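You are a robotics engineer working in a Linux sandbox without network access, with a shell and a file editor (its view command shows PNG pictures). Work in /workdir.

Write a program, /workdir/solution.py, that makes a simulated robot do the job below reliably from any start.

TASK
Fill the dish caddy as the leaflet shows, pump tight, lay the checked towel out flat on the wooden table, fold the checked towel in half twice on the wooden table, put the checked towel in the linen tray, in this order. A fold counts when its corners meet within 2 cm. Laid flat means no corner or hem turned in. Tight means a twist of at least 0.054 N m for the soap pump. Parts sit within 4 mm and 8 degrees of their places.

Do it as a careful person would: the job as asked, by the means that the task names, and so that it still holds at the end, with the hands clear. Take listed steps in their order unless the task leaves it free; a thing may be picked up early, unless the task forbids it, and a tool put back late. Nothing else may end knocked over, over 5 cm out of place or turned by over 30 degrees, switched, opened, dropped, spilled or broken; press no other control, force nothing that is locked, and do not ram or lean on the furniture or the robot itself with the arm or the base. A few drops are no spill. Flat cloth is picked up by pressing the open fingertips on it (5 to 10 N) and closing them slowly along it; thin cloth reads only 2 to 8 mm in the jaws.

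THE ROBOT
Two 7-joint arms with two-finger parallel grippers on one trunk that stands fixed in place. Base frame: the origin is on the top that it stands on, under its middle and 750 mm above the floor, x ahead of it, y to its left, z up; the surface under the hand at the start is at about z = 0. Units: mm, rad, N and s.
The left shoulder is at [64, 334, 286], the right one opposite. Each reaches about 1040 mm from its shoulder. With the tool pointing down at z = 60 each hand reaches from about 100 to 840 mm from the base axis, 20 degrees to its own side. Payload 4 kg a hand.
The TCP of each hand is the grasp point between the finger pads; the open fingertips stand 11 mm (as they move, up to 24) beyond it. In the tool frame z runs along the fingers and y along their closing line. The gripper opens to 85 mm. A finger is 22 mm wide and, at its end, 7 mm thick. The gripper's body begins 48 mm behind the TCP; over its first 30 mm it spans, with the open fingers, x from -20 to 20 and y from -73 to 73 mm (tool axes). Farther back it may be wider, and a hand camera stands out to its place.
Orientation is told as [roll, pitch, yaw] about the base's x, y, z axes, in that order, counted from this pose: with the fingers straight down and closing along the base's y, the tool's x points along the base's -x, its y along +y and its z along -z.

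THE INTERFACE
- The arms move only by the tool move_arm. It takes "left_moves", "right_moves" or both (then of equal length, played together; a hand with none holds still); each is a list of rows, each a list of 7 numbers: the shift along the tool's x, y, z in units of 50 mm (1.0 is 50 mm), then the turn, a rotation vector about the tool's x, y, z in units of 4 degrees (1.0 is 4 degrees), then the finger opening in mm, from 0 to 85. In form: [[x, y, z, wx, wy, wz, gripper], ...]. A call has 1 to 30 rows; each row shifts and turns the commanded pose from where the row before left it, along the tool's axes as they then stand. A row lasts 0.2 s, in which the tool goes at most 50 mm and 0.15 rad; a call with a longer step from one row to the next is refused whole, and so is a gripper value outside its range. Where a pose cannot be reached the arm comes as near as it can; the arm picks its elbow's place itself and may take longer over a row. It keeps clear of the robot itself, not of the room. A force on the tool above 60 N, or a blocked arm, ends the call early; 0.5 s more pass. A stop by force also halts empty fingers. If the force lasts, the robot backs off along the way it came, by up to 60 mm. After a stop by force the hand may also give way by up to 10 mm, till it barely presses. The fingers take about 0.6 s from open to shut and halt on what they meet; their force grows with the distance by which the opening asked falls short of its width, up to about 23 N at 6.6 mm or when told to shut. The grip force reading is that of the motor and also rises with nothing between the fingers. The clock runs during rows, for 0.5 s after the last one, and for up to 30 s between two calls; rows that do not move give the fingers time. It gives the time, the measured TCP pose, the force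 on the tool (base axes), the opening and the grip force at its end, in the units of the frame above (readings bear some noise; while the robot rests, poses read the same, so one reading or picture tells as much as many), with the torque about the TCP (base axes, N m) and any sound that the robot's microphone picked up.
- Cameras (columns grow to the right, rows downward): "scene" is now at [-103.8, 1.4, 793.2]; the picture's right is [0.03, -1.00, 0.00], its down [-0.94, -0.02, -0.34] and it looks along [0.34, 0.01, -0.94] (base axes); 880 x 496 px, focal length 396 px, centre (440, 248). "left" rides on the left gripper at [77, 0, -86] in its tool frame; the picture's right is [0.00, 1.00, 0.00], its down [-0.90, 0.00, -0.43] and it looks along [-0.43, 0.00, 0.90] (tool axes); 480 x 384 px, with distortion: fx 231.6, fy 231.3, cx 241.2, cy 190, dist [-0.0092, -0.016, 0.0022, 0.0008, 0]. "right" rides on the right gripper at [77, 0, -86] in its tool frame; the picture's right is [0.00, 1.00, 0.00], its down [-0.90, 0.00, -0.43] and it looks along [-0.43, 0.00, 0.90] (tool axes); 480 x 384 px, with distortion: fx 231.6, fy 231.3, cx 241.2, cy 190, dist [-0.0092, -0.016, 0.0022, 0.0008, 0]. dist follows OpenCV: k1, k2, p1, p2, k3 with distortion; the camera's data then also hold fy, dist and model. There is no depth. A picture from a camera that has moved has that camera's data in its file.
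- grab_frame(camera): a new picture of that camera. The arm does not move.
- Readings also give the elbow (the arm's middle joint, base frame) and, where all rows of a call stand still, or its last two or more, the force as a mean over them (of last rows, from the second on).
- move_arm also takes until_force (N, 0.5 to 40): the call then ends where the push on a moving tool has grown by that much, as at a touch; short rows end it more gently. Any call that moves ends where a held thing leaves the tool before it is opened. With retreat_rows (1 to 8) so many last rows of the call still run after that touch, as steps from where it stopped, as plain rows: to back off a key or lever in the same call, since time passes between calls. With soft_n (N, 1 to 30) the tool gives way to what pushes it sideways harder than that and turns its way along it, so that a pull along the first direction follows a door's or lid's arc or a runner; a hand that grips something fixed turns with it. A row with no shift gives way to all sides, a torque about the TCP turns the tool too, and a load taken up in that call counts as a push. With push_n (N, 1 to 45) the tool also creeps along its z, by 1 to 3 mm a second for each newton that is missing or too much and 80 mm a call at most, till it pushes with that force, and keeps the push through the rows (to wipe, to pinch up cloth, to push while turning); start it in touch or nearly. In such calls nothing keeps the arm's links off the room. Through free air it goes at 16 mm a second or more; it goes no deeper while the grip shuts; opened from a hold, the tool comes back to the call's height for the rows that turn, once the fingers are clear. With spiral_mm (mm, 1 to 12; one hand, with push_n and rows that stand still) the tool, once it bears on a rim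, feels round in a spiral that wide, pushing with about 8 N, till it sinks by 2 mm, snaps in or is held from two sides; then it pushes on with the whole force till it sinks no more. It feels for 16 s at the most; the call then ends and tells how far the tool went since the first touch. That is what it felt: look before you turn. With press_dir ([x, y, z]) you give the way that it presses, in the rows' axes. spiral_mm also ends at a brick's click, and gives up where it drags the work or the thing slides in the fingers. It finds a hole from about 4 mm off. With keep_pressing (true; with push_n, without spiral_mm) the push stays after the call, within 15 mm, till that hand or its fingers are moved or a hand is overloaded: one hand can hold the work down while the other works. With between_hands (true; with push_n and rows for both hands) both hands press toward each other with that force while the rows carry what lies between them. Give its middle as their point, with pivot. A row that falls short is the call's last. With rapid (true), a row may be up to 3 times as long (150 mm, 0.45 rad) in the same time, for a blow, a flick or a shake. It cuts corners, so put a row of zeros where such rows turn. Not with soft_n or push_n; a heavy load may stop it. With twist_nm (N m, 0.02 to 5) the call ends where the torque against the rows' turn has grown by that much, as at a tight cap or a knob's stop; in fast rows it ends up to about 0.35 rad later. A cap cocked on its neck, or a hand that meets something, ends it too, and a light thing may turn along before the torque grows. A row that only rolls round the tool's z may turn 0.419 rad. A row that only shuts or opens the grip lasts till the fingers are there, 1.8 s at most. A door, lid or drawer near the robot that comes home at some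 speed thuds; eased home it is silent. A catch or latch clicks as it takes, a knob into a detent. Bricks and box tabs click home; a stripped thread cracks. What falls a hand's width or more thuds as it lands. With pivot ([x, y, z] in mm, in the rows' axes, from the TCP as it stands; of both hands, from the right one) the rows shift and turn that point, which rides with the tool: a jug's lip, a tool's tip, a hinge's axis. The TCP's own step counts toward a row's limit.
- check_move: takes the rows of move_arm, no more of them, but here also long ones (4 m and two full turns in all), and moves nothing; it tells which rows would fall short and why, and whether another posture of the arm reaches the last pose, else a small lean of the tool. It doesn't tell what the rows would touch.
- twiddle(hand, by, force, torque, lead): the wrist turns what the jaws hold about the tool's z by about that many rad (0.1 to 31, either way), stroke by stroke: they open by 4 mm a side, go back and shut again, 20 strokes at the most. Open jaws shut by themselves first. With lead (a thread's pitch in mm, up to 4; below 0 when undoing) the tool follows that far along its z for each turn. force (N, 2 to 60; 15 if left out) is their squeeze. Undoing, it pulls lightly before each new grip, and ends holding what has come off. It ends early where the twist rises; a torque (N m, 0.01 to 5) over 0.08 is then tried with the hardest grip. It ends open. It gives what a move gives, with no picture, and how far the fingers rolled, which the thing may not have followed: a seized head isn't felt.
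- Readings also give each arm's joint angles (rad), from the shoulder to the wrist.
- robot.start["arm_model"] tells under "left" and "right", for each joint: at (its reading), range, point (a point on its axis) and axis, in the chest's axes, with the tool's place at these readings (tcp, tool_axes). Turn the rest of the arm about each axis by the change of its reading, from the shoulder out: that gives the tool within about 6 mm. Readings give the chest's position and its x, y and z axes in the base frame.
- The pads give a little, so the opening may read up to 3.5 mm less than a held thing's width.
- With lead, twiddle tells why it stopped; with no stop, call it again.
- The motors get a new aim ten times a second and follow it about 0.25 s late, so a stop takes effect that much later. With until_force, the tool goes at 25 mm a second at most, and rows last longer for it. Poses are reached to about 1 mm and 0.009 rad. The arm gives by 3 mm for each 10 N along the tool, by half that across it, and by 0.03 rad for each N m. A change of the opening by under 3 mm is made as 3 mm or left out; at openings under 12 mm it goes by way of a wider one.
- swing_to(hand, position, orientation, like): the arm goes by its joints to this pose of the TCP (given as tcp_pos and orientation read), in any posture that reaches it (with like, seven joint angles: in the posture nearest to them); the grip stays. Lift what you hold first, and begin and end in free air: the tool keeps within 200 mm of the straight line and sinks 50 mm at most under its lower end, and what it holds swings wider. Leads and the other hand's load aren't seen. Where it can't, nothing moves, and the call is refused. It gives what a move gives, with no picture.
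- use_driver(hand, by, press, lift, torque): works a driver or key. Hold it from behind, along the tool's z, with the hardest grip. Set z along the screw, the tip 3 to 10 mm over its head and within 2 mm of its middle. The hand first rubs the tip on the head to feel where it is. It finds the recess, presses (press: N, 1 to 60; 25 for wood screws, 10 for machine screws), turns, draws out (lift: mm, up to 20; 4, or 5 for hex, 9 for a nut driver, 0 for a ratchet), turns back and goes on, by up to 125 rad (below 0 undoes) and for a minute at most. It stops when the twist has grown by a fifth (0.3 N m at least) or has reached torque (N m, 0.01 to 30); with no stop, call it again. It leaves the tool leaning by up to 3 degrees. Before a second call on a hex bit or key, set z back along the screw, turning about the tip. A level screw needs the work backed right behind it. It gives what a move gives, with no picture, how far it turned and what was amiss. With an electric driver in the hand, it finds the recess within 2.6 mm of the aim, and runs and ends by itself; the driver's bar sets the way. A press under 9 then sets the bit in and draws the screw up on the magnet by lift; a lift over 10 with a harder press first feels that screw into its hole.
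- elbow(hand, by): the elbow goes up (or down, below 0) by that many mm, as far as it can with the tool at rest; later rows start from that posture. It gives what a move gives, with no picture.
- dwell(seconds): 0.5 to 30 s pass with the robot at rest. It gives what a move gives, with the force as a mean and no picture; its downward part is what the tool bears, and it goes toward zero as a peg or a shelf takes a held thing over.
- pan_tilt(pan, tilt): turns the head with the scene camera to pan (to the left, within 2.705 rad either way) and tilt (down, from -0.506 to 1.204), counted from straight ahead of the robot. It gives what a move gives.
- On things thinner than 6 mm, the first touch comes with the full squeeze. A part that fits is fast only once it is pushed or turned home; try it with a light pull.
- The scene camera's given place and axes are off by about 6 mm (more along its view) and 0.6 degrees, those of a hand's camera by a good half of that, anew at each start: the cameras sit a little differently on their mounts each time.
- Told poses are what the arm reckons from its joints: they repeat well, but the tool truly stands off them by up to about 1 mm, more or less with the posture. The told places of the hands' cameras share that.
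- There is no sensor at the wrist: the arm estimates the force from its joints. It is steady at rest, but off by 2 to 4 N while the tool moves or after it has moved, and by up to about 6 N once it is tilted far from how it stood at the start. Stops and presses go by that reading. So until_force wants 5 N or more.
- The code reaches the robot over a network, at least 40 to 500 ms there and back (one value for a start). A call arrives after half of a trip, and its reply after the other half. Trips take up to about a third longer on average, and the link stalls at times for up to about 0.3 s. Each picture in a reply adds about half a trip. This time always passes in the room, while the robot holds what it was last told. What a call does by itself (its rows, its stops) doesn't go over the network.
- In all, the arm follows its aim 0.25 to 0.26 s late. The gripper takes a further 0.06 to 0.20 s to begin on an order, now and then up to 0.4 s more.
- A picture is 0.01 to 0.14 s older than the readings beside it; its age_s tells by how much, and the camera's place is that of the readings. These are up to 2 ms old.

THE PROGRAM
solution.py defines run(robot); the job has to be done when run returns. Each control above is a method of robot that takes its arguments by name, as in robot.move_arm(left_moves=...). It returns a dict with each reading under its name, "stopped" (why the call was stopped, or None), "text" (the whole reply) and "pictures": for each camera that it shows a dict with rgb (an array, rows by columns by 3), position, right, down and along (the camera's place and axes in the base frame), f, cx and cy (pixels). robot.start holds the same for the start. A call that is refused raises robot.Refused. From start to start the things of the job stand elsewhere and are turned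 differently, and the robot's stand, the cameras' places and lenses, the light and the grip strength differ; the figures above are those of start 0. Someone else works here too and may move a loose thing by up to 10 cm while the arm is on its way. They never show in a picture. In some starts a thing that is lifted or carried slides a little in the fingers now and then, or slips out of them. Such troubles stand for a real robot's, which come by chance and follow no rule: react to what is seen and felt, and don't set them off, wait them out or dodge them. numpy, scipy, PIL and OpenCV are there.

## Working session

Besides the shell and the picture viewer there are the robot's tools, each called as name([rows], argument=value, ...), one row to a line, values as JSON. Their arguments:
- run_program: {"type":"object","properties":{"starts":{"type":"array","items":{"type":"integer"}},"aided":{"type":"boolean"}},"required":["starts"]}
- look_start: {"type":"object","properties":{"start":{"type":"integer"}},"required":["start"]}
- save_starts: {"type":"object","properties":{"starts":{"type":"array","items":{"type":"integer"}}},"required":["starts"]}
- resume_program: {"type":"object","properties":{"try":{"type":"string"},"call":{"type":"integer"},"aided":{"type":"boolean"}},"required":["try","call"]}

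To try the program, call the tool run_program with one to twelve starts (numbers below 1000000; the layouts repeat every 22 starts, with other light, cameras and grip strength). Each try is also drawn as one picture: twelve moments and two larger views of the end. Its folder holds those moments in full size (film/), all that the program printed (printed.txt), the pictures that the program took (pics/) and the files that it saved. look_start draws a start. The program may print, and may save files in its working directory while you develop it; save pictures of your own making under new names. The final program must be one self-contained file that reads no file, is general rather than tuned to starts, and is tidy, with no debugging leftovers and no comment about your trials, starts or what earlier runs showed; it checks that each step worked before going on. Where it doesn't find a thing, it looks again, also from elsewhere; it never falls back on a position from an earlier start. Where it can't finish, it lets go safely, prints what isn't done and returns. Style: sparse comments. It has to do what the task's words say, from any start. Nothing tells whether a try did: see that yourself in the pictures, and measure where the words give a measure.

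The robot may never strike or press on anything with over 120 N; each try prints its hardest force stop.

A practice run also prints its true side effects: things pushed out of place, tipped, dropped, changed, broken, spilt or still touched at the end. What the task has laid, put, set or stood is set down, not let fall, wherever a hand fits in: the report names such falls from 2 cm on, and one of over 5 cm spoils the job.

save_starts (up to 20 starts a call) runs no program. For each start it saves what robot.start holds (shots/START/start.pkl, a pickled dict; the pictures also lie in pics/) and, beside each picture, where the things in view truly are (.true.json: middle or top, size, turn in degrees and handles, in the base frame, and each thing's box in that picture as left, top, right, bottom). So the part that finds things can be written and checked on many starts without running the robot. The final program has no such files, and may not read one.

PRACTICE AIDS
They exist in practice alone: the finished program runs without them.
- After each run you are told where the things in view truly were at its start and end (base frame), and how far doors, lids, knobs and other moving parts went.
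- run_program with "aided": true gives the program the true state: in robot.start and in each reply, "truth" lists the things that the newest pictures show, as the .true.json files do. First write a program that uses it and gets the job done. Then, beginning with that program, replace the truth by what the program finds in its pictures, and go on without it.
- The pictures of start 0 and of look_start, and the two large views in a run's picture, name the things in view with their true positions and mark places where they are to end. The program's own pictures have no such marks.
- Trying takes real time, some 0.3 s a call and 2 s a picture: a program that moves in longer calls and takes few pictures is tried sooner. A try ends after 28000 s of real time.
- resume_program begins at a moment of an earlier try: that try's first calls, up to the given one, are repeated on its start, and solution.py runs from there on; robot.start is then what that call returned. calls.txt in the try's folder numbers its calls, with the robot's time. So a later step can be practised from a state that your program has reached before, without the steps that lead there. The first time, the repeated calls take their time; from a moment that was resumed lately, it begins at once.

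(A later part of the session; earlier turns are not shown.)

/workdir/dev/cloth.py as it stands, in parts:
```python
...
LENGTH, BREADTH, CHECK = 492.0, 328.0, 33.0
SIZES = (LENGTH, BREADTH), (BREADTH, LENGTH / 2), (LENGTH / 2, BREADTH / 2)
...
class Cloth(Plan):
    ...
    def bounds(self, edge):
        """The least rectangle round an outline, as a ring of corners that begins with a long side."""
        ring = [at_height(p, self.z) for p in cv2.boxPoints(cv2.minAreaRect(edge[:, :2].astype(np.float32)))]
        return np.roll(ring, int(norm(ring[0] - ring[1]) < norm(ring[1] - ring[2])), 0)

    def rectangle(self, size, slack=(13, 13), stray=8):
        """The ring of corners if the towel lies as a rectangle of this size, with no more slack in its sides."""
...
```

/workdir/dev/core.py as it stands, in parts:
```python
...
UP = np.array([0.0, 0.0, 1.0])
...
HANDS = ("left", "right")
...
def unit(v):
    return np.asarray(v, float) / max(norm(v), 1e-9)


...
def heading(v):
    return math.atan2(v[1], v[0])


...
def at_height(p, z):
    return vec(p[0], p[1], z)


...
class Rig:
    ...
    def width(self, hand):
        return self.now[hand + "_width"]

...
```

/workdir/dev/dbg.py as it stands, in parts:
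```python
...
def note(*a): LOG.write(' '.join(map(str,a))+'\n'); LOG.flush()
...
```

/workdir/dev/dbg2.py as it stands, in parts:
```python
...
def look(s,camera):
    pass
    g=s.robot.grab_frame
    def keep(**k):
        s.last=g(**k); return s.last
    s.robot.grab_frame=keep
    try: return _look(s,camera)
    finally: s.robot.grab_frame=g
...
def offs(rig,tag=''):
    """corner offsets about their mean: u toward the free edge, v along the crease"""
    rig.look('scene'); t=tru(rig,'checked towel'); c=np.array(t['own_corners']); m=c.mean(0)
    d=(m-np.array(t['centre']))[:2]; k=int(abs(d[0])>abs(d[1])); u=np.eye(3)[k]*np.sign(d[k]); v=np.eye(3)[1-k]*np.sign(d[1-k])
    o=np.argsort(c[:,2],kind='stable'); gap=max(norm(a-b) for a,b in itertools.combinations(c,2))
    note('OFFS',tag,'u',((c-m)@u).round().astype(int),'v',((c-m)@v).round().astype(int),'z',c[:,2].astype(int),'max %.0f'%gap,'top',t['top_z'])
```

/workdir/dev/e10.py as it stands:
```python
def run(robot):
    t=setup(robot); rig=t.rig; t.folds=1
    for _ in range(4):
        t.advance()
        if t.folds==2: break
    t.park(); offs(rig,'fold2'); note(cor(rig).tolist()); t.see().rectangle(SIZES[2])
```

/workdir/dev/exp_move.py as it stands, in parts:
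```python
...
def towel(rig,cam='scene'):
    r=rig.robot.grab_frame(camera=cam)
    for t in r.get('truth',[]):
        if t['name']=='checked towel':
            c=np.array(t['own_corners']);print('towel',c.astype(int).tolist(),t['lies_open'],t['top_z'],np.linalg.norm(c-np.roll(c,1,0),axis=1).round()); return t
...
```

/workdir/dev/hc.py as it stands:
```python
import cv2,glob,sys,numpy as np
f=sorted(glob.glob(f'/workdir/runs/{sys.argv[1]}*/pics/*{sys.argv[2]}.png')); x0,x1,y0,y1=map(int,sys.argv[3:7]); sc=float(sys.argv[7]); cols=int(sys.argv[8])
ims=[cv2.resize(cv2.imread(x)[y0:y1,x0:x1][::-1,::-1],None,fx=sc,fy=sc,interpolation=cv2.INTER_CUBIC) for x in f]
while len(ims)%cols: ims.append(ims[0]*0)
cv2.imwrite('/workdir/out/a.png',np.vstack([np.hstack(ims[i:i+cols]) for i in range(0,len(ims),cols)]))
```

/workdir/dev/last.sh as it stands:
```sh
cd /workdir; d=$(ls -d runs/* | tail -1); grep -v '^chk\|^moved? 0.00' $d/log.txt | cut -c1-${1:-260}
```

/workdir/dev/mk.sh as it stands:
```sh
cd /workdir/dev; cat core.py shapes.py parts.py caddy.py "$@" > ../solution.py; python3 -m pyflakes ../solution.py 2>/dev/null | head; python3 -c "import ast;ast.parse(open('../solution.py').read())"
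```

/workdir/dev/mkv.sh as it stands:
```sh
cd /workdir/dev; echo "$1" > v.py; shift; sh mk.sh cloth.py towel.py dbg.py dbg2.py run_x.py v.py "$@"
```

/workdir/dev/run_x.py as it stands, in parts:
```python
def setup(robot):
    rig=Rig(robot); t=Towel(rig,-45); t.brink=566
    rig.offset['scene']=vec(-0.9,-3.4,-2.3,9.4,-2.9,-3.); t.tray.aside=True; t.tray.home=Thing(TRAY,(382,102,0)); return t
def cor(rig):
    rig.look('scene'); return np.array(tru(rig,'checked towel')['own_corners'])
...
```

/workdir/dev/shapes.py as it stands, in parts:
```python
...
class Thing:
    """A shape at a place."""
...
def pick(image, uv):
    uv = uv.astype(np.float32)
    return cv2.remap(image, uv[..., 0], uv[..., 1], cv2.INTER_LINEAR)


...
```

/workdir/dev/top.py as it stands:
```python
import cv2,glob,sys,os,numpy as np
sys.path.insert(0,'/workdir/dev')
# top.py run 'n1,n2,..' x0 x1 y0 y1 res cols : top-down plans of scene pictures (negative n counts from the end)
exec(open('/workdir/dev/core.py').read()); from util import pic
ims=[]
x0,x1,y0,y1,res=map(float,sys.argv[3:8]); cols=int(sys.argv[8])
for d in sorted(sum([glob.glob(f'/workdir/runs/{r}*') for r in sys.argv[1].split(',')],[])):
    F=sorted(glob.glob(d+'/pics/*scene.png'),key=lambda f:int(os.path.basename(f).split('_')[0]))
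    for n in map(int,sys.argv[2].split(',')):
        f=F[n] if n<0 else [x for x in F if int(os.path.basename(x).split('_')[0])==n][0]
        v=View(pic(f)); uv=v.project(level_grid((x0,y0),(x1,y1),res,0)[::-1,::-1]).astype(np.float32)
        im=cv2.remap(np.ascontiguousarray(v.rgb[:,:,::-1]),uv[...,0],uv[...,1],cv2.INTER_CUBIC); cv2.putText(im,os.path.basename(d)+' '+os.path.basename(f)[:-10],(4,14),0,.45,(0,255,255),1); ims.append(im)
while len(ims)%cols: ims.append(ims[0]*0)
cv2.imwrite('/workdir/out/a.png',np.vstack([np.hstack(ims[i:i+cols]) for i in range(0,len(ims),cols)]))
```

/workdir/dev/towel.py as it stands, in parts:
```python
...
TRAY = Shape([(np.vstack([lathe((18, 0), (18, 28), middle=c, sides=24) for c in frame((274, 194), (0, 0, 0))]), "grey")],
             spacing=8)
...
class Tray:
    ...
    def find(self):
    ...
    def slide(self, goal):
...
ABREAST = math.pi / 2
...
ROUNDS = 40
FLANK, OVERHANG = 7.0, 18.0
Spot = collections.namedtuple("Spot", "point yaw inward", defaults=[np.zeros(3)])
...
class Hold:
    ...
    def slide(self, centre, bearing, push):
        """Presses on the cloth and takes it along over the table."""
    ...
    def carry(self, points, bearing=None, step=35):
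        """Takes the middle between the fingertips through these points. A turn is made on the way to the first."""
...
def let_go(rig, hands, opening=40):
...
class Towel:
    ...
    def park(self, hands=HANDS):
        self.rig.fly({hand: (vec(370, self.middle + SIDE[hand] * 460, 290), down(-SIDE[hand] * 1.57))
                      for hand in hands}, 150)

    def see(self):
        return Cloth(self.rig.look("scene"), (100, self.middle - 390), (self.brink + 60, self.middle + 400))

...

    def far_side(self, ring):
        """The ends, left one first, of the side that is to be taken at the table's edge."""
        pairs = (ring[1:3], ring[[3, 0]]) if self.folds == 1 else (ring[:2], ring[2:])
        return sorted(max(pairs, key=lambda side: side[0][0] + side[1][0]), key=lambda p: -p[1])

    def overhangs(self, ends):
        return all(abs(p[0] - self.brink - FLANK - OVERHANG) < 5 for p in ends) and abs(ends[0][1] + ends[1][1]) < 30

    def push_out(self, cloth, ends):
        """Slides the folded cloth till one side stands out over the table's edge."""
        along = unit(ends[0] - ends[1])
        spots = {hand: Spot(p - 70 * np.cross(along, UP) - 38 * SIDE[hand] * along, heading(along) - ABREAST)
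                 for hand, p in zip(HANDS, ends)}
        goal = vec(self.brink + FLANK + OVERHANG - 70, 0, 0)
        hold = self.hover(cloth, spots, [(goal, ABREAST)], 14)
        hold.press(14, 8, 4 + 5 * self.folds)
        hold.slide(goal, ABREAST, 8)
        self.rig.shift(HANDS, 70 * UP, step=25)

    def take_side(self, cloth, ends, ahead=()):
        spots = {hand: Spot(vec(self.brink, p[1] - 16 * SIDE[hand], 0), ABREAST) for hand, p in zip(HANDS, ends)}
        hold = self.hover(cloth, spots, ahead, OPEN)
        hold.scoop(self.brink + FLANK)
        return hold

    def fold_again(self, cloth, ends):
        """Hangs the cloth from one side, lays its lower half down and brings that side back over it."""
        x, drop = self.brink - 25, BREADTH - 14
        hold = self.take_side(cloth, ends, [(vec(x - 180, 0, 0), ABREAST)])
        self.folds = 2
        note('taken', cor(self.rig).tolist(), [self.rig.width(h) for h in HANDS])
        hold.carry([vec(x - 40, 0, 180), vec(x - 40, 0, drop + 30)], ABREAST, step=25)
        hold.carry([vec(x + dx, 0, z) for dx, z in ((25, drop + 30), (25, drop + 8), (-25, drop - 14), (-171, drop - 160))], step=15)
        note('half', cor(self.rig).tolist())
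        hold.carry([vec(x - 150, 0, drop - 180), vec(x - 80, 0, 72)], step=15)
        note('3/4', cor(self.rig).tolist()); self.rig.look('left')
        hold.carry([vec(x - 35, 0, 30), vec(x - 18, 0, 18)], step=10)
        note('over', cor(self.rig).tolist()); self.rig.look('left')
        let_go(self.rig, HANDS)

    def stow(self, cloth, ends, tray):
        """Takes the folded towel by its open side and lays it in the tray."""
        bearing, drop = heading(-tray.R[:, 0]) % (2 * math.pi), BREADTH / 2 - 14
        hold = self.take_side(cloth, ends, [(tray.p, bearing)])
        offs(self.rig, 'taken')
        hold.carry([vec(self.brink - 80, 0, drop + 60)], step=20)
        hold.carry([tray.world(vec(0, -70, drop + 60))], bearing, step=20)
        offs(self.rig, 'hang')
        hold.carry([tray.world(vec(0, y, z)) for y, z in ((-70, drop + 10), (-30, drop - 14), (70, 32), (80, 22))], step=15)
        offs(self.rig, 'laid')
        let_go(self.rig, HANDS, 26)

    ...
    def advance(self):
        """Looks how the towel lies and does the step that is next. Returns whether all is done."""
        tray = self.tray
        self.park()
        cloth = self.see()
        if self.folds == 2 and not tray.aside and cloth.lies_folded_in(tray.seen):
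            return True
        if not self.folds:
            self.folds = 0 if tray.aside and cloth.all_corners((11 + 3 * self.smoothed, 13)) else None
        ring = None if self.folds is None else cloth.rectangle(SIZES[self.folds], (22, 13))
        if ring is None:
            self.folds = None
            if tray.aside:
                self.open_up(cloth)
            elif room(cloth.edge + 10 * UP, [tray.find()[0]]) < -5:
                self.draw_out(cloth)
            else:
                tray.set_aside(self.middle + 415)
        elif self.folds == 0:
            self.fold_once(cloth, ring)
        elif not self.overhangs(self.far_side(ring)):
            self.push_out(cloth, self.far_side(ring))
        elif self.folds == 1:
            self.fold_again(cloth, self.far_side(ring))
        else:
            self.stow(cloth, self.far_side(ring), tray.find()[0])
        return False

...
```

```bash
cd /workdir; sh dev/last.sh; tail -1 runs/081*/calls.txt; python3 dev/hc.py 081 left 0 480 0 384 1 4; cp out/a.png out/b.png;  python3 dev/top.py 081 -1 300 620 -160 160 0.8 1; cat > dev/cat.py <<'EOF'
import cv2,numpy as np
a=cv2.imread('out/b.png');b=cv2.imread('out/a.png');b=cv2.resize(b,(int(b.shape[1]*a.shape[0]/b.shape[0]),a.shape[0]))
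a=a[:,:np.flatnonzero(a.any((0,2))).max()+1]
cv2.imwrite('out/a.png',np.hstack([a,b]))
EOF
python3 dev/cat.py
```

```text
see #2 t608 a0.51 [[215, -128], [552, -129], [553, 114], [219, 114]] TRUE [[218, 116, 5], [549, 115, 7], [552, 109, 1], [214, 111, 1]] 0.5 14.0 GAPS [8, 9]
rect (328.0, 246.0) [ 6.6 -1.4  5.3 -4.5] stray 2.5
>> push_out #2
see #15 t638 a0.51 [[259, -129], [598, -124], [592, 121], [257, 114]] TRUE [[255, 116, 5], [587, 121, 5], [589, 115, -1], [252, 110, 1]] 0.51 14.0 GAPS [8, 9]
rect (328.0, 246.0) [ 7.8 -4.1  6.7 -2.6] stray 3.1
>> fold_again #15
flanks {'left': np.float64(572.6656964263159), 'right': np.float64(573.3656964263159)}
taken [[262.0, 110.0, 5.0], [556.0, 119.0, 64.0], [557.0, 111.0, 63.0], [259.0, 105.0, 1.0]] [2.7, 2.7]
half [[557.0, 109.0, 1.0], [371.0, 118.0, 174.0], [372.0, 110.0, 173.0], [572.0, 100.0, 5.0]]
3/4 [[556.0, 110.0, 1.0], [461.0, 119.0, 91.0], [462.0, 111.0, 90.0], [572.0, 100.0, 5.0]]
over [[556.0, 110.0, 1.0], [523.0, 118.0, 37.0], [524.0, 111.0, 36.0], [576.0, 99.0, 6.0]]
OFFS fold2 u [  0 -10  -9  20] v [ -1  10   4 -12] z [ 1 11  3  6] max 38 top 20.0
[[556.0, 110.0, 1.0], [546.0, 121.0, 11.0], [547.0, 115.0, 3.0], [576.0, 99.0, 6.0]]
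see #44 t686 a0.27 [[395, -129], [565, -134], [397, 120]] TRUE [[556, 110, 1], [546, 121, 11], [547, 115, 3], [576, 99, 6]] 0.28 20.0 GAPS [18, 10, 23, 10, 38, 33]
rect (246.0, 164.0) [ 4.  -1.9  3.7 20.9] stray 8.4
357 687.0 s grab_frame
```

View /workdir/out/a.png

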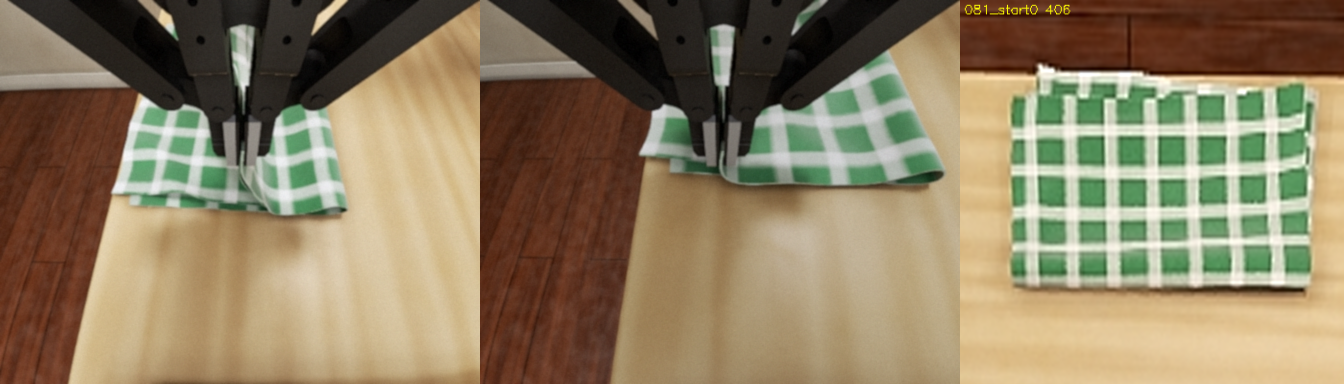

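```bash
cd /workdir; python3 - <<'EOF'
s=open('dev/towel.py').read()
a=s.index("    def fold_again(self"); b=s.index("    def stow(self")
s=s[:a]+'''    def fold_again(self, cloth, ring):
        """Turns the side that stands out over onto the opposite one."""
        ends, goals = self.far_side(ring), self.far_side(ring, min)
        hold = self.take_side(cloth, ends, [(np.mean(goals, 0), ABREAST)])
        self.folds = 2
        note('taken', cor(self.rig).tolist(), [self.rig.width(h) for h in HANDS])
        flap = np.mean(ends, 0)[0] - self.brink - FLANK + 2
        way, bearing = unit(np.mean(goals, 0) - np.mean(ends, 0)), heading(goals[0] - goals[1])
        end = at_height(np.mean(goals, 0), 0) - flap * way
        hold.carry([end - 150 * way + 135 * UP], bearing, step=15)
        hold.carry([end - back * way + z * UP for back, z in ((120, 125), (15, 32), (0, 18))], step=15)
        note('over', cor(self.rig).tolist()); self.rig.look('left')
        let_go(self.rig, HANDS)

'''+s[b:]
s=s.replace("def far_side(self, ring):","def far_side(self, ring, pick=max):").replace("sorted(max(pairs, key","sorted(pick(pairs, key").replace("self.fold_again(cloth, self.far_side(ring))","self.fold_again(cloth, ring)")
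open('dev/towel.py','w').write(s)
EOF
sh dev/mkv.sh "" e10.py; grep -n grab runs/081*/calls.txt | tail -12 | head -6
```

```text
320:320 620.2 s grab_frame
328:328 638.1 s grab_frame
331:331 643.8 s grab_frame
341:341 661.4 s grab_frame
344:344 670.8 s grab_frame
346:346 673.8 s grab_frame
```

resume_program(try="081_start0", call=328, aided=true)

```text
start 0: the program ran to its end; ended at 679 s after 26 calls; force stops 0; side effects: towel tray was pushed out of place; picture: runs/082_start0/film.png
truly, at the start (base frame, mm): drip cup middle [484.0, -642.0, 23.0], turned -109.0 degrees; palm brush middle [516.0, -540.0, 41.0], turned -167.0 degrees; dish sponge middle [353.0, -680.0, 32.0], turned -57.0 degrees; soap flask middle [346.0, -587.0, 57.0], turned 87.0 degrees; soap pump middle [433.0, -488.0, 20.0], turned -148.0 degrees; checked towel middle [363.0, -236.0, 21.0], its own corners [[432.0, -297.0, 1.0], [440.0, -201.0, 21.0], [220.0, -204.0, 1.0], [291.0, -288.0, 1.0]], 20% lying open; wooden table top [165.0, -230.0, 0.0], turned -90.0 degrees; towel tray top [382.0, 102.0, 4.0], turned 89.0 degrees; linen tray middle [382.0, 102.0, 14.0], turned 89.0 degrees; caddy board middle [365.0, -560.0, 35.0], turned 90.0 degrees; dish caddy middle [260.0, -560.0, 22.0], turned 90.0 degrees
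truly, at the end (base frame, mm): drip cup middle [484.0, -642.0, 23.0], turned -109.0 degrees; palm brush middle [516.0, -540.0, 41.0], turned -167.0 degrees; dish sponge middle [353.0, -680.0, 32.0], turned -57.0 degrees; soap flask middle [346.0, -587.0, 57.0], turned 87.0 degrees; soap pump middle [433.0, -488.0, 20.0], turned -148.0 degrees; checked towel middle [333.0, -7.0, 4.0], its own corners [[262.0, 113.0, 3.0], [242.0, 112.0, 1.0], [246.0, 107.0, 7.0], [259.0, 108.0, 1.0]], 26% lying open; wooden table top [165.0, -230.0, 0.0], turned -90.0 degrees; towel tray top [386.0, 370.0, 4.0], turned 90.0 degrees; caddy board middle [365.0, -560.0, 35.0], turned 90.0 degrees; linen tray middle [386.0, 370.0, 14.0], turned 90.0 degrees; dish caddy middle [260.0, -560.0, 22.0], turned 90.0 degrees; caddy leaflet middle [35.0, -664.0, 133.0], turned 89.0 degrees
```

```bash
cd /workdir; sh dev/last.sh; tail -1 runs/082*/calls.txt; python3 dev/hc.py 082 left 0 480 0 384 1 4; cp out/a.png out/b.png;  python3 dev/top.py 082 -1 200 520 -160 160 0.8 1; python3 dev/cat.py
```

```text
see #2 t640 a0.51 [[259, -130], [597, -124], [592, 121], [257, 114]] TRUE [[255, 116, 5], [587, 121, 5], [589, 115, -1], [252, 110, 1]] 0.51 14.0 GAPS [8, 9]
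rect (328.0, 246.0) [ 7.7 -4.1  6.9 -2.5] stray 3.1
>> fold_again #2
flanks {'left': np.float64(572.965696426316), 'right': np.float64(573.2656964263159)}
taken [[263.0, 113.0, 5.0], [556.0, 118.0, 64.0], [557.0, 111.0, 63.0], [260.0, 108.0, 1.0]] [2.4, 2.7]
over [[262.0, 113.0, 5.0], [275.0, 111.0, 38.0], [276.0, 104.0, 37.0], [259.0, 108.0, 1.0]]
OFFS fold2 u [-10  10   6  -7] v [ 3  2 -3 -2] z [3 1 7 1] max 20 top 23.0
[[262.0, 113.0, 3.0], [242.0, 112.0, 1.0], [246.0, 107.0, 7.0], [259.0, 108.0, 1.0]]
see #26 t678 a0.26 [[247, -131], [422, -132], [422, 115], [247, 114]] TRUE [[262, 113, 3], [242, 112, 1], [246, 107, 7], [259, 108, 1]] 0.26 23.0 GAPS [20, 18, 6, 9, 17, 14]
rect (246.0, 164.0) [-3.7  9.2 -4.6  9.3] stray 3.0
354 679.1 s grab_frame
```

View /workdir/out/a.png

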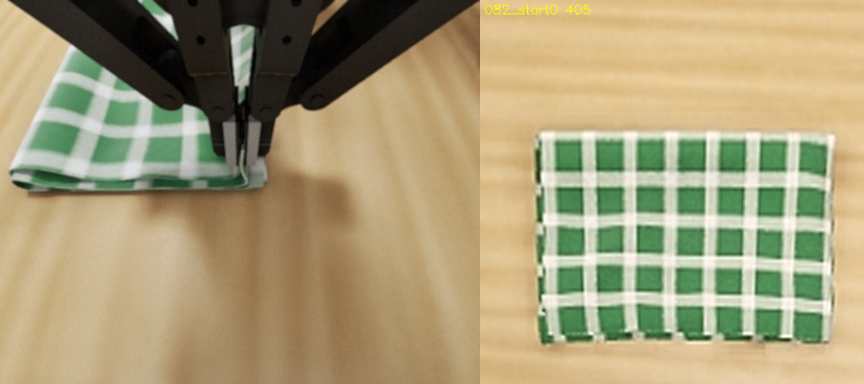

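```bash
cd /workdir; python3 - <<'EOF'
s=open('dev/towel.py').read()
s=s.replace("FLANK, OVERHANG = 7.0, 18.0","FLANK, OVERHANG = 7.0, {1: 18.0, 2: 28.0}").replace("- FLANK - OVERHANG)","- FLANK - OVERHANG[self.folds])").replace("+ FLANK + OVERHANG - 70","+ FLANK + OVERHANG[self.folds] - 70")
s=s.replace("bearing, drop = heading(-tray.R[:, 0]) % (2 * math.pi), BREADTH / 2 - 14","bearing, drop = heading(-tray.R[:, 0]) % (2 * math.pi), BREADTH / 2 - 28")
s=s.replace("(70, 32), (80, 22))]","(45, 40), (62, 24))]")
open('dev/towel.py','w').write(s)
EOF
cat > dev/e11.py <<'EOF'
def run(robot):
    t=setup(robot); rig=t.rig; t.folds=2; offs(rig,'start')
    t.park(); cloth=t.see(); ring=cloth.rectangle(SIZES[2],(22,13)); t.push_out(cloth,t.far_side(ring)); offs(rig,'pushed')
    t.tray.slide(Thing(TRAY,(370,255,0))); tray=t.tray.find()[0]
    t.park(); cloth=t.see(); ring=cloth.rectangle(SIZES[2],(22,13)); note(t.far_side(ring))
    t.stow(cloth,t.far_side(ring),tray); t.park(); offs(rig,'stowed'); note(cor(rig).tolist())
EOF
sh dev/mkv.sh "" e11.py
```

```text
(no output)
```

resume_program(try="082_start0", call=354, aided=true)

```text
start 0: the program crashed; ended at 751 s after 36 calls; force stops 0; side effects: towel tray was pushed out of place; picture: runs/083_start0/film.png
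truly, at the start (base frame, mm): drip cup middle [484.0, -642.0, 23.0], turned -109.0 degrees; palm brush middle [516.0, -540.0, 41.0], turned -167.0 degrees; dish sponge middle [353.0, -680.0, 32.0], turned -57.0 degrees; soap flask middle [346.0, -587.0, 57.0], turned 87.0 degrees; soap pump middle [433.0, -488.0, 20.0], turned -148.0 degrees; checked towel middle [363.0, -236.0, 21.0], its own corners [[432.0, -297.0, 1.0], [440.0, -201.0, 21.0], [220.0, -204.0, 1.0], [291.0, -288.0, 1.0]], 20% lying open; wooden table top [165.0, -230.0, 0.0], turned -90.0 degrees; towel tray top [382.0, 102.0, 4.0], turned 89.0 degrees; linen tray middle [382.0, 102.0, 14.0], turned 89.0 degrees; caddy board middle [365.0, -560.0, 35.0], turned 90.0 degrees; dish caddy middle [260.0, -560.0, 22.0], turned 90.0 degrees
truly, at the end (base frame, mm): drip cup middle [484.0, -642.0, 23.0], turned -109.0 degrees; palm brush middle [516.0, -540.0, 41.0], turned -167.0 degrees; dish sponge middle [353.0, -680.0, 32.0], turned -57.0 degrees; soap flask middle [346.0, -587.0, 57.0], turned 87.0 degrees; soap pump middle [433.0, -488.0, 20.0], turned -148.0 degrees; checked towel middle [508.0, 1.0, 4.0], its own corners [[442.0, 122.0, 2.0], [421.0, 121.0, 1.0], [426.0, 117.0, 7.0], [439.0, 117.0, 1.0]], 27% lying open; wooden table top [165.0, -230.0, 0.0], turned -90.0 degrees; towel tray top [367.0, 254.0, 4.0], turned 90.0 degrees; caddy board middle [365.0, -560.0, 35.0], turned 90.0 degrees; dish caddy middle [260.0, -560.0, 22.0], turned 90.0 degrees; linen tray middle [367.0, 254.0, 14.0], turned 90.0 degrees; caddy leaflet middle [35.0, -664.0, 133.0], turned 89.0 degrees
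Traceback (most recent call last):
  File "solution.py", line 2082, in run
    t.park(); cloth=t.see(); ring=cloth.rectangle(SIZES[2],(22,13)); note(t.far_side(ring))
                                                                          ~~~~~~~~~~^^^^^^
  File "solution.py", line 1791, in far_side
    pairs = (ring[1:3], ring[[3, 0]]) if self.folds == 1 else (ring[:2], ring[2:])
                                                               ~~~~^^^^
TypeError: 'NoneType' object is not subscriptable
```

```bash
cd /workdir; sh dev/last.sh; tail -1 runs/083*/calls.txt; python3 dev/top.py 083 -1 180 620 -160 420 1.2 1
```

```text
OFFS start u [-10  10   6  -7] v [ 3  2 -3 -2] z [3 1 7 1] max 20 top 23.0
see #3 t681 a0.26 [[247, -131], [422, -132], [422, 115], [247, 114]] TRUE [[262, 113, 3], [242, 112, 1], [246, 107, 7], [259, 108, 1]] 0.26 23.0 GAPS [20, 18, 6, 9, 17, 14]
rect (246.0, 164.0) [-3.8  9.3 -4.6  9. ] stray 2.9
>> push_out #3
  #6 t691 elbow {'hand': 'right', 'by': 89.2} r[351.7 -90.2 139.8] F[1.4 0.5 2.1] w13.5/0.1  right hand out of reach, approached as far as the arm can: row 1
OFFS pushed u [-10  11   6  -7] v [ 3  2 -2 -2] z [2 1 7 1] max 21 top 20.0
tray #20 [389.3 372.    0. ] 89.2 s0.42
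tray #31 [370.1 254.5   0. ] 90.2 s0.54
tray #34 [370.  254.3   0. ] 90.0 s0.55
see #36 t750 a0.27 [[420, -121], [598, -128], [602, 117], [428, 121]] TRUE [[442, 122, 2], [421, 121, 1], [426, 117, 7], [439, 117, 1]] 0.27 20.0 GAPS [21, 17, 6, 9, 18, 14]
rect (246.0, 164.0) [-6.8 15.9 -3.9 10.7] stray 2.5
390 750.3 s grab_frame
```

View /workdir/out/a.png

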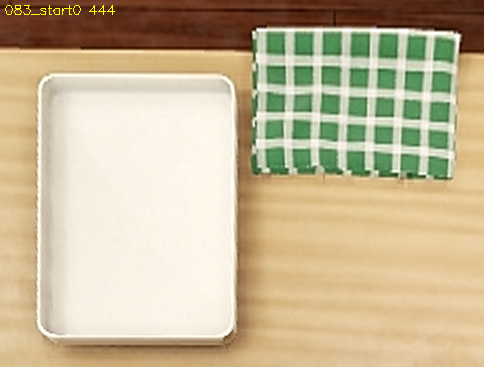

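```bash
cd /workdir; cat > dev/e11.py <<'EOF'
def run(robot):
    t=setup(robot); rig=t.rig; t.folds=2; offs(rig,'start'); tray=Thing(TRAY,(369,254,0))
    t.park(); cloth=t.see(); ring=cloth.bounds(cloth.edge); note(t.far_side(ring))
    t.stow(cloth,t.far_side(ring),tray); t.park(); offs(rig,'stowed'); note(cor(rig).tolist())
EOF
sh dev/mkv.sh "" e11.py
```

```text
(no output)
```

resume_program(try="083_start0", call=390, aided=true)

```text
start 0: the program ran to its end; ended at 803 s after 28 calls; force stops 0; side effects: towel tray was pushed out of place; picture: runs/084_start0/film.png
truly, at the start (base frame, mm): drip cup middle [484.0, -642.0, 23.0], turned -109.0 degrees; palm brush middle [516.0, -540.0, 41.0], turned -167.0 degrees; dish sponge middle [353.0, -680.0, 32.0], turned -57.0 degrees; soap flask middle [346.0, -587.0, 57.0], turned 87.0 degrees; soap pump middle [433.0, -488.0, 20.0], turned -148.0 degrees; checked towel middle [363.0, -236.0, 21.0], its own corners [[432.0, -297.0, 1.0], [440.0, -201.0, 21.0], [220.0, -204.0, 1.0], [291.0, -288.0, 1.0]], 20% lying open; wooden table top [165.0, -230.0, 0.0], turned -90.0 degrees; towel tray top [382.0, 102.0, 4.0], turned 89.0 degrees; linen tray middle [382.0, 102.0, 14.0], turned 89.0 degrees; caddy board middle [365.0, -560.0, 35.0], turned 90.0 degrees; dish caddy middle [260.0, -560.0, 22.0], turned 90.0 degrees
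truly, at the end (base frame, mm): drip cup middle [484.0, -642.0, 23.0], turned -109.0 degrees; palm brush middle [516.0, -540.0, 41.0], turned -167.0 degrees; dish sponge middle [353.0, -680.0, 32.0], turned -57.0 degrees; soap flask middle [346.0, -587.0, 57.0], turned 87.0 degrees; soap pump middle [433.0, -488.0, 20.0], turned -148.0 degrees; checked towel middle [358.0, 272.0, 8.0], its own corners [[236.0, 200.0, 6.0], [237.0, 190.0, 7.0], [236.0, 195.0, 12.0], [241.0, 204.0, 5.0]], 26% lying open; wooden table top [165.0, -230.0, 0.0], turned -90.0 degrees; towel tray top [367.0, 254.0, 4.0], turned 90.0 degrees; caddy board middle [365.0, -560.0, 35.0], turned 90.0 degrees; dish caddy middle [260.0, -560.0, 22.0], turned 90.0 degrees; linen tray middle [367.0, 254.0, 14.0], turned 90.0 degrees; caddy leaflet middle [35.0, -664.0, 133.0], turned 89.0 degrees
```

```bash
cd /workdir; sh dev/last.sh; tail -1 runs/084*/calls.txt; python3 dev/top.py 084 -1 180 620 -160 420 1.2 1
```

```text
OFFS start u [-10  11   6  -7] v [ 3  2 -2 -2] z [2 1 7 1] max 21 top 20.0
see #3 t752 a0.27 [[420, -121], [598, -128], [602, 117], [428, 120]] TRUE [[442, 122, 2], [421, 121, 1], [426, 117, 7], [439, 117, 1]] 0.27 20.0 GAPS [21, 17, 6, 9, 18, 14]
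[array([609. , 116.6,   2. ]), array([ 600.2, -129.4,    2. ])]
>> stow #3
flanks {'left': np.float64(572.965696426316), 'right': np.float64(573.3656964263159)}
OFFS taken u [-4  8 -2 -2] v [ 0  2  0 -4] z [2 1 9 1] max 14 top 78.0
OFFS hang u [ -2   4   8 -12] v [ 1 -1  3 -3] z [63 55 71 60] max 24 top 228.0
OFFS laid u [-2  8  2 -6] v [ 1  1  2 -3] z [ 6  8 11  5] max 15 top 61.0
OFFS stowed u [-3  7  2 -7] v [ 2  0  2 -4] z [ 6  7 12  5] max 15 top 24.0
[[236.0, 200.0, 6.0], [237.0, 190.0, 7.0], [236.0, 195.0, 12.0], [241.0, 204.0, 5.0]]
418 802.6 s grab_frame
```

View /workdir/out/a.png

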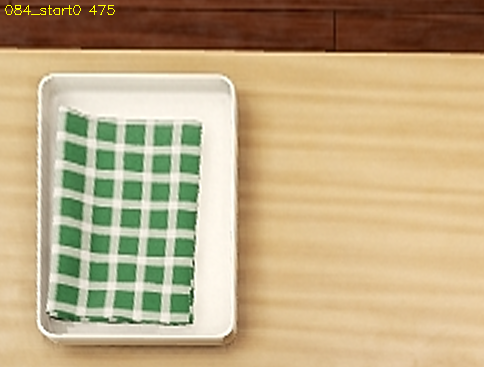

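```bash
cd /workdir; cat dev/shapes.py; cat dev/util.py
```

```text
# ---------------------------------------------------------------- rigid things

def box(size, middle=(0, 0, 0)):
    return np.array([(x, y, z) for x in (-1, 1) for y in (-1, 1) for z in (-1, 1)]) * vec(*size) / 2 + middle


def lathe(*rings, middle=(0, 0, 0), sides=32):
    """Points of a round solid from (radius, height) pairs."""
    return np.array([r * flat(a) + z * UP for r, z in rings for a in np.arange(sides) * 2 * math.pi / sides]) + middle


def pillow(size, radius, middle=(0, 0, 0)):
    """Points of a box with round edges."""
    return np.array([c + radius * unit(np.sign(c) * d) for c in box(vec(*size) - 2 * radius)
                     for d in itertools.product((0, 1), repeat=3) if any(d)]) + middle


def frame(size, middle):
    return box((*size, 0), middle)[[0, 2, 6, 4]]


class Shape:
    """Convex solids, each with a tone, and closed lines that show on their tops."""

    def __init__(self, solids, marks=(), spacing=4.5):
        self.corners = np.vstack([points for points, _ in solids])
        self.tones = [tone for _, tone in solids]
        self.planes, self.cores, edges = [], [], []
        for k, (points, _) in enumerate(solids):
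            hull = spatial.ConvexHull(points)
            self.planes.append(np.unique(hull.equations.round(5), axis=0))
            self.cores.append(points.mean(0) + 0.55 * (points[::len(points) // 17 | 1] - points.mean(0)))
            normal = hull.equations[:, :3]
            for i, (face, near) in enumerate(zip(hull.simplices, hull.neighbors)):
                edges += [(*points[np.delete(face, n)], normal[i], normal[j], k)
                          for n, j in enumerate(near) if j > i and normal[i] @ normal[j] < 0.9999]
        edges += [(a, b, UP, 0 * UP, -1) for line in marks for a, b in zip(line, np.roll(line, 1, 0))]
        samples = [(a + (b - a) * (i + 0.5) / n, (b - a) / n, one, other, vec(k, 0, 0))
                   for a, b, one, other, k in edges for n in [math.ceil(norm(b - a) / spacing)] for i in range(n)]
        self.point, self.step, self.one, self.other, owner = np.array(samples).transpose(1, 0, 2)
        self.owner = owner[:, 0].astype(int)
        self.sharp = np.sum(self.one * self.other, 1) < 0.8


class Thing:
    """A shape at a place."""

    def __init__(self, shape, p=(0, 0, 0), R=np.eye(3)):
        self.shape, self.p, self.R, self.score = shape, np.array(p, float), R, 0.0

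    def world(self, P):
        return self.p + np.asarray(P) @ self.R.T

    def own(self, P):
        return (P - self.p) @ self.R

    def nudged(self, x):
        return Thing(self.shape, self.p + x[:3], rot(x[3:6] / 1000) @ self.R)

    def on(self, frame):
        return Thing(self.shape, frame.world(self.p), frame.R @ self.R)

    def within(self, frame):
        return Thing(self.shape, frame.own(self.p), frame.R.T @ self.R)

    def tilt(self):
        return math.acos(np.clip(self.R[2, 2], -1, 1))

    def distance(self, P):
        P = self.own(P)
        return np.min([(P @ planes[:, :3].T + planes[:, 3]).max(-1) for planes in self.shape.planes], 0)

    def hides(self, P, eye):
        P, eye, hidden = self.own(P), self.own(eye), np.zeros(len(P), bool)
        for planes in self.shape.planes:
            start = P @ planes[:, :3].T + planes[:, 3] + 0.15
            slope = (eye - P) @ planes[:, :3].T + 1e-9
            cut = -start / slope
            hidden |= np.where(slope < 0, cut, 0).max(1).clip(0) < np.where(slope > 0, cut, 1).min(1)
        return hidden

    def contour(self, eye, others=()):
        """Which edge samples show from the eye, and which of them bound their solid."""
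        s = self.shape
        to = self.own(eye) - s.point
        one, other = np.sum(s.one * to, 1) > 0, np.sum(s.other * to, 1) > 0
        index = np.flatnonzero((one != other) | (one & other & s.sharp))
        for thing in (self, *others):
            index = index[~thing.hides(self.world(s.point[index]), eye)]
        return index, (one != other)[index] & (s.owner[index] >= 0)


def ramp(x, low, high):
    return np.clip((x - low) / (high - low), 0, 1)


def features(view):
    """A picture's shades for finding edges, and how much each pixel looks like each tone."""
    c = cv2.GaussianBlur(view.rgb.astype(np.float32), (0, 0), 0.6)
    log = np.log(c + 8)
    light, red, yellow, blue = log.mean(2), log[..., 0] - log[..., 1], log[..., 1] - log[..., 2], log[..., 2].copy()
    grey, usual = ramp(yellow, 0.3, 0.18) * ramp(red, 0.35, 0.2), np.median(light[view.free > 0])
    return {"shades": np.dstack([c.mean(2), c[..., 0] - c[..., 1], c[..., 2] - c[..., 1]]),
            "grey": grey,
            "cream": ramp(light - usual, 0, 0.35) * grey,
            "slate": ramp(light - usual, 0.15, -0.25) * grey,
            "white": ramp(cv2.morphologyEx(blue, cv2.MORPH_TOPHAT, disc(9)), 0.1, 0.4) * grey,
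            "black": ramp(light, 4.5, 3.8) * ramp(red, 0.5, 0.3),
            "wood": ramp(yellow, 0.14, 0.26) * ramp(red, 0.65, 0.5),
            "pink": ramp(red, 0.18, 0.32) * ramp(yellow, 0.12, 0.02),
            "orange": ramp(red, 0.36, 0.56) * ramp(yellow, 0.05, 0.2)}


def pick(image, uv):
    uv = uv.astype(np.float32)
    return cv2.remap(image, uv[..., 0], uv[..., 1], cv2.INTER_LINEAR)


class Match:
    """A thing's contour in a picture, each sample snapped to the best edge across it."""

    def __init__(self, thing, view, reach, others=()):
        s, f = thing.shape, features(view)
        index, bounding = thing.contour(view.pos, others)
        seen = view.sees(thing.world(s.point[index]))
        index, bounding = index[seen], bounding[seen]
        self.view, self.own = view, s.point[index]
        P = thing.world(self.own)
        self.uv = view.project(P)
        t = view.project(P + s.step[index] @ thing.R.T) - self.uv
        length = np.linalg.norm(t, axis=1) + 1e-6
        t /= length[:, None]
        self.normal = np.c_[t[:, 1], -t[:, 0]]
        inside = view.project(thing.world(np.array([c.mean(0) for c in s.cores])[s.owner[index]]))
        self.normal *= np.sign(np.sum(self.normal * (self.uv - inside), 1) + 1e-9)[:, None]
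        self.length = length * ((P - view.pos) @ view.R[:, 2]) / view.f[0]
        self.off = self.strength = np.zeros(len(index))
        if not len(index):
            return
        steps = np.arange(-reach - 1.5, reach + 1.6, 0.5)
        line = self.uv[:, None] + steps[:, None] * self.normal[:, None]
        shades = sum(pick(f["shades"], line + a * t[:, None]) for a in (-1, 0, 1)) / 3
        edge = np.linalg.norm(shades[:, 2:] - shades[:, :-2], axis=2) / (shades[..., 0].mean(1, keepdims=True) + 15)
        liking = np.sqrt(edge) * np.exp(-(steps[1:-1] / reach) ** 2)
        for k, tone in enumerate(s.tones):
            rows = bounding & (s.owner[index] == k)
            if rows.any():
                within, without = (pick(f[tone], line[rows, 1:-1] + d * self.normal[rows, None]) for d in (-1.5, 1.5))
                liking[rows] *= 0.3 + 0.3 * within + np.maximum(within - without, 0)
        peak = (edge[:, 1:-1] >= edge[:, 2:]) & (edge[:, 1:-1] >= edge[:, :-2])
        k = np.argmax(liking[:, 1:-1] * peak, 1) + 1
        a, b, c = (edge[np.arange(len(k)), k + d] for d in (-1, 0, 1))
        self.off = np.clip(steps[k + 1] + 0.25 * (a - c) / np.minimum(a - 2 * b + c, -1e-9), -reach, reach)
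        self.strength = peak.any(1) * b * b / (b * b + 0.05 ** 2)

    def misses(self, thing):
        return np.sum((self.view.project(thing.world(self.own)) - self.uv) * self.normal, 1) - self.off


def settle(place, spread, views, others=(), reaches=(6, 4, 3, 2, 1.5)):
    """The parameters x, each of a likely size `spread`, with which the thing place(x) fits the pictures."""
    x, spread = np.zeros(len(spread)), np.array(spread, float)
    for reach in reaches:
        matches = [Match(place(x), view, reach, others) for view in views]
        weight = np.concatenate([m.strength * m.length for m in matches]) / 30
        misses = [np.concatenate([m.misses(thing) for m in matches])
                  for thing in map(place, [x, *(x + np.eye(len(x)) * 1e-3)])]
        r, J, dx = misses[0], (np.array(misses[1:]) - misses[0]).T / 1e-3, 0 * x
        for _ in range(5):
            w = weight / (1 + ((r + J @ dx) / (reach / 2.5)) ** 2) ** 2
            dx = -np.linalg.solve(J.T @ (J * w[:, None]) + np.diag(spread ** -2), J.T @ (w * r) + x / spread ** 2)
        x = x + dx
    return rate(place(x), views, others)


def rate(thing, views, others=()):
    """Scores a thing from 0 to 1 by the edges and tones at its place."""
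    matches = [Match(thing, view, 2, others) for view in views]
    length = np.concatenate([m.length for m in matches])
    edges = length @ np.concatenate([m.strength * np.exp(-m.off ** 2) for m in matches]) / (length.sum() + 40)
    tones = []
    for core, tone in zip(thing.shape.cores, thing.shape.tones):
        P, values = thing.world(core), []
        for view in views:
            seen = view.sees(P) & ~np.any([o.hides(P, view.pos) for o in others], 0)
            values += list(pick(features(view)[tone], view.project(P)[None])[0][seen])
        tones += [np.mean(values)] if values else []
    thing.score = float(edges * math.sqrt(np.mean(tones))) if tones else 0.0
    return thing


def refine(thing, views, others=(), spread=(10, 10, 6, 150, 150, 200)):
    return settle(thing.nudged, spread, views, others)


class Evidence:
    """The edges and tones of several pictures, gathered in a block of space over the table."""

    STOREY, WAYS = 4.0, 8

    def __init__(self, views, low, high, tones, res=2.5, top=108):
        self.low, self.res = vec(*low[:2], 0), res
        self.grid = level_grid(low, high, res, 0)
        levels = np.arange(0, top, self.STOREY)
        self.edges = np.zeros((len(levels), self.WAYS, *self.grid.shape[:2]), np.float32)
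        self.tones = {tone: np.zeros_like(self.edges[:, 0]) for tone in tones}
        for k, z in enumerate(levels):
            count = np.zeros(self.grid.shape[:2], np.float32)
            for view in views:
                uv, seen = view.project(self.grid + z * UP), view.sees(self.grid + z * UP)
                shades = pick(features(view)["shades"], uv)
                gx, gy = (g / (cv2.blur(shades[..., 0], (5, 5))[..., None] + 15) for g in np.gradient(shades, axis=(0, 1)))
                xx, yy, xy = ((a * b).sum(2) for a, b in ((gx, gx), (gy, gy), (gx, gy)))
                for way in range(self.WAYS):
                    a = 2 * math.pi * way / self.WAYS
                    across = np.maximum((yy - xx) * math.cos(a) - 2 * xy * math.sin(a) - 0.5 * (xx + yy), 0)
                    self.edges[k, way] += seen * cv2.dilate(across / (across + 0.06 ** 2 + 0.1 * (xx + yy)), disc(1))
                for tone in tones:
                    self.tones[tone][k] += seen * pick(features(view)[tone], uv)
                count += seen
            for volume in (self.edges, *self.tones.values()):
                volume[k] /= np.maximum(count, min(2, len(views)))

    def gather(self, layers, P, weights):
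        total = np.zeros(self.grid.shape[:2], np.float32)
        nx, ny = total.shape
        for layer, (i, j), w in zip(layers, np.rint(P[:, :2] / self.res).astype(int), weights / np.sum(weights)):
            if abs(i) < nx and abs(j) < ny:
                total[max(-i, 0):nx - max(i, 0), max(-j, 0):ny - max(j, 0)] += \
                    w * layer[max(i, 0):nx + min(i, 0), max(j, 0):ny + min(j, 0)]
        return total

    def level(self, P):
        return np.clip(np.rint(P[:, 2] / self.STOREY).astype(int), 0, len(self.edges) - 1)

    def guesses(self, shape, rests, count):
        """The likeliest poses of a shape among its ways to rest: (axes, turns about the vertical, floors)."""
        found = []
        for rest, yaws, floors in rests:
            index = Thing(shape, R=rest).contour(UP * 5000)[0]
            step = shape.step[index] @ rest.T
            index = index[np.abs(step[:, 2]) < 0.7 * np.linalg.norm(step, axis=1)]
            index = index[::len(index) // 90 + 1]
            for yaw, floor in itertools.product(yaws, floors):
                R = rz(yaw) @ rest
                thing = Thing(shape, UP * (floor - (shape.corners @ R[2]).min()), R)
                P, step = thing.world(shape.point[index]), shape.step[index] @ R.T
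                ways = np.rint(np.arctan2(step[:, 1], step[:, 0]) / math.pi * self.WAYS).astype(int) % self.WAYS
                score = self.gather([self.edges[k, w] for k, w in zip(self.level(P), ways)], P, np.linalg.norm(step, axis=1))
                cores = [(thing.world(core[::2]), tone) for core, tone in zip(shape.cores, shape.tones)]
                P = np.vstack([core for core, _ in cores])
                score *= self.gather([self.tones[tone][k] for core, tone in cores for k in self.level(core)], P, np.ones(len(P)))
                for _ in range(2):
                    i, j = np.unravel_index(np.argmax(score), score.shape)
                    found.append(Thing(shape, thing.p + self.grid[i, j], R))
                    found[-1].score = float(score[i, j])
                    score[max(i - 6, 0):i + 7, max(j - 6, 0):j + 7] = 0
        best = []
        for thing in sorted(found, key=lambda t: -t.score):
            if len(best) < count and sum(norm(thing.p - b.p) < 20 for b in best) < 0.6 * count:
                best.append(thing)
        return best
import sys,pickle,json,glob,os; sys.path.insert(0,'/workdir/dev')
import numpy as np, cv2
def pic(path):
    d=json.load(open(path[:-4]+'.json')); d['rgb']=cv2.imread(path)[:,:,::-1].copy(); return d
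def save(name,im): cv2.imwrite('/workdir/out/'+name+'.png',np.ascontiguousarray(im[:,:,::-1]) if im.ndim==3 else im)
def grid(ims,cols):
    H=max(i.shape[0] for i in ims);W=max(i.shape[1] for i in ims)
    ims=[np.pad(i,((0,H-i.shape[0]),(0,W-i.shape[1]),(0,0))) for i in ims]
    while len(ims)%cols: ims.append(ims[0]*0)
    return np.vstack([np.hstack(ims[i:i+cols]) for i in range(0,len(ims),cols)])
```

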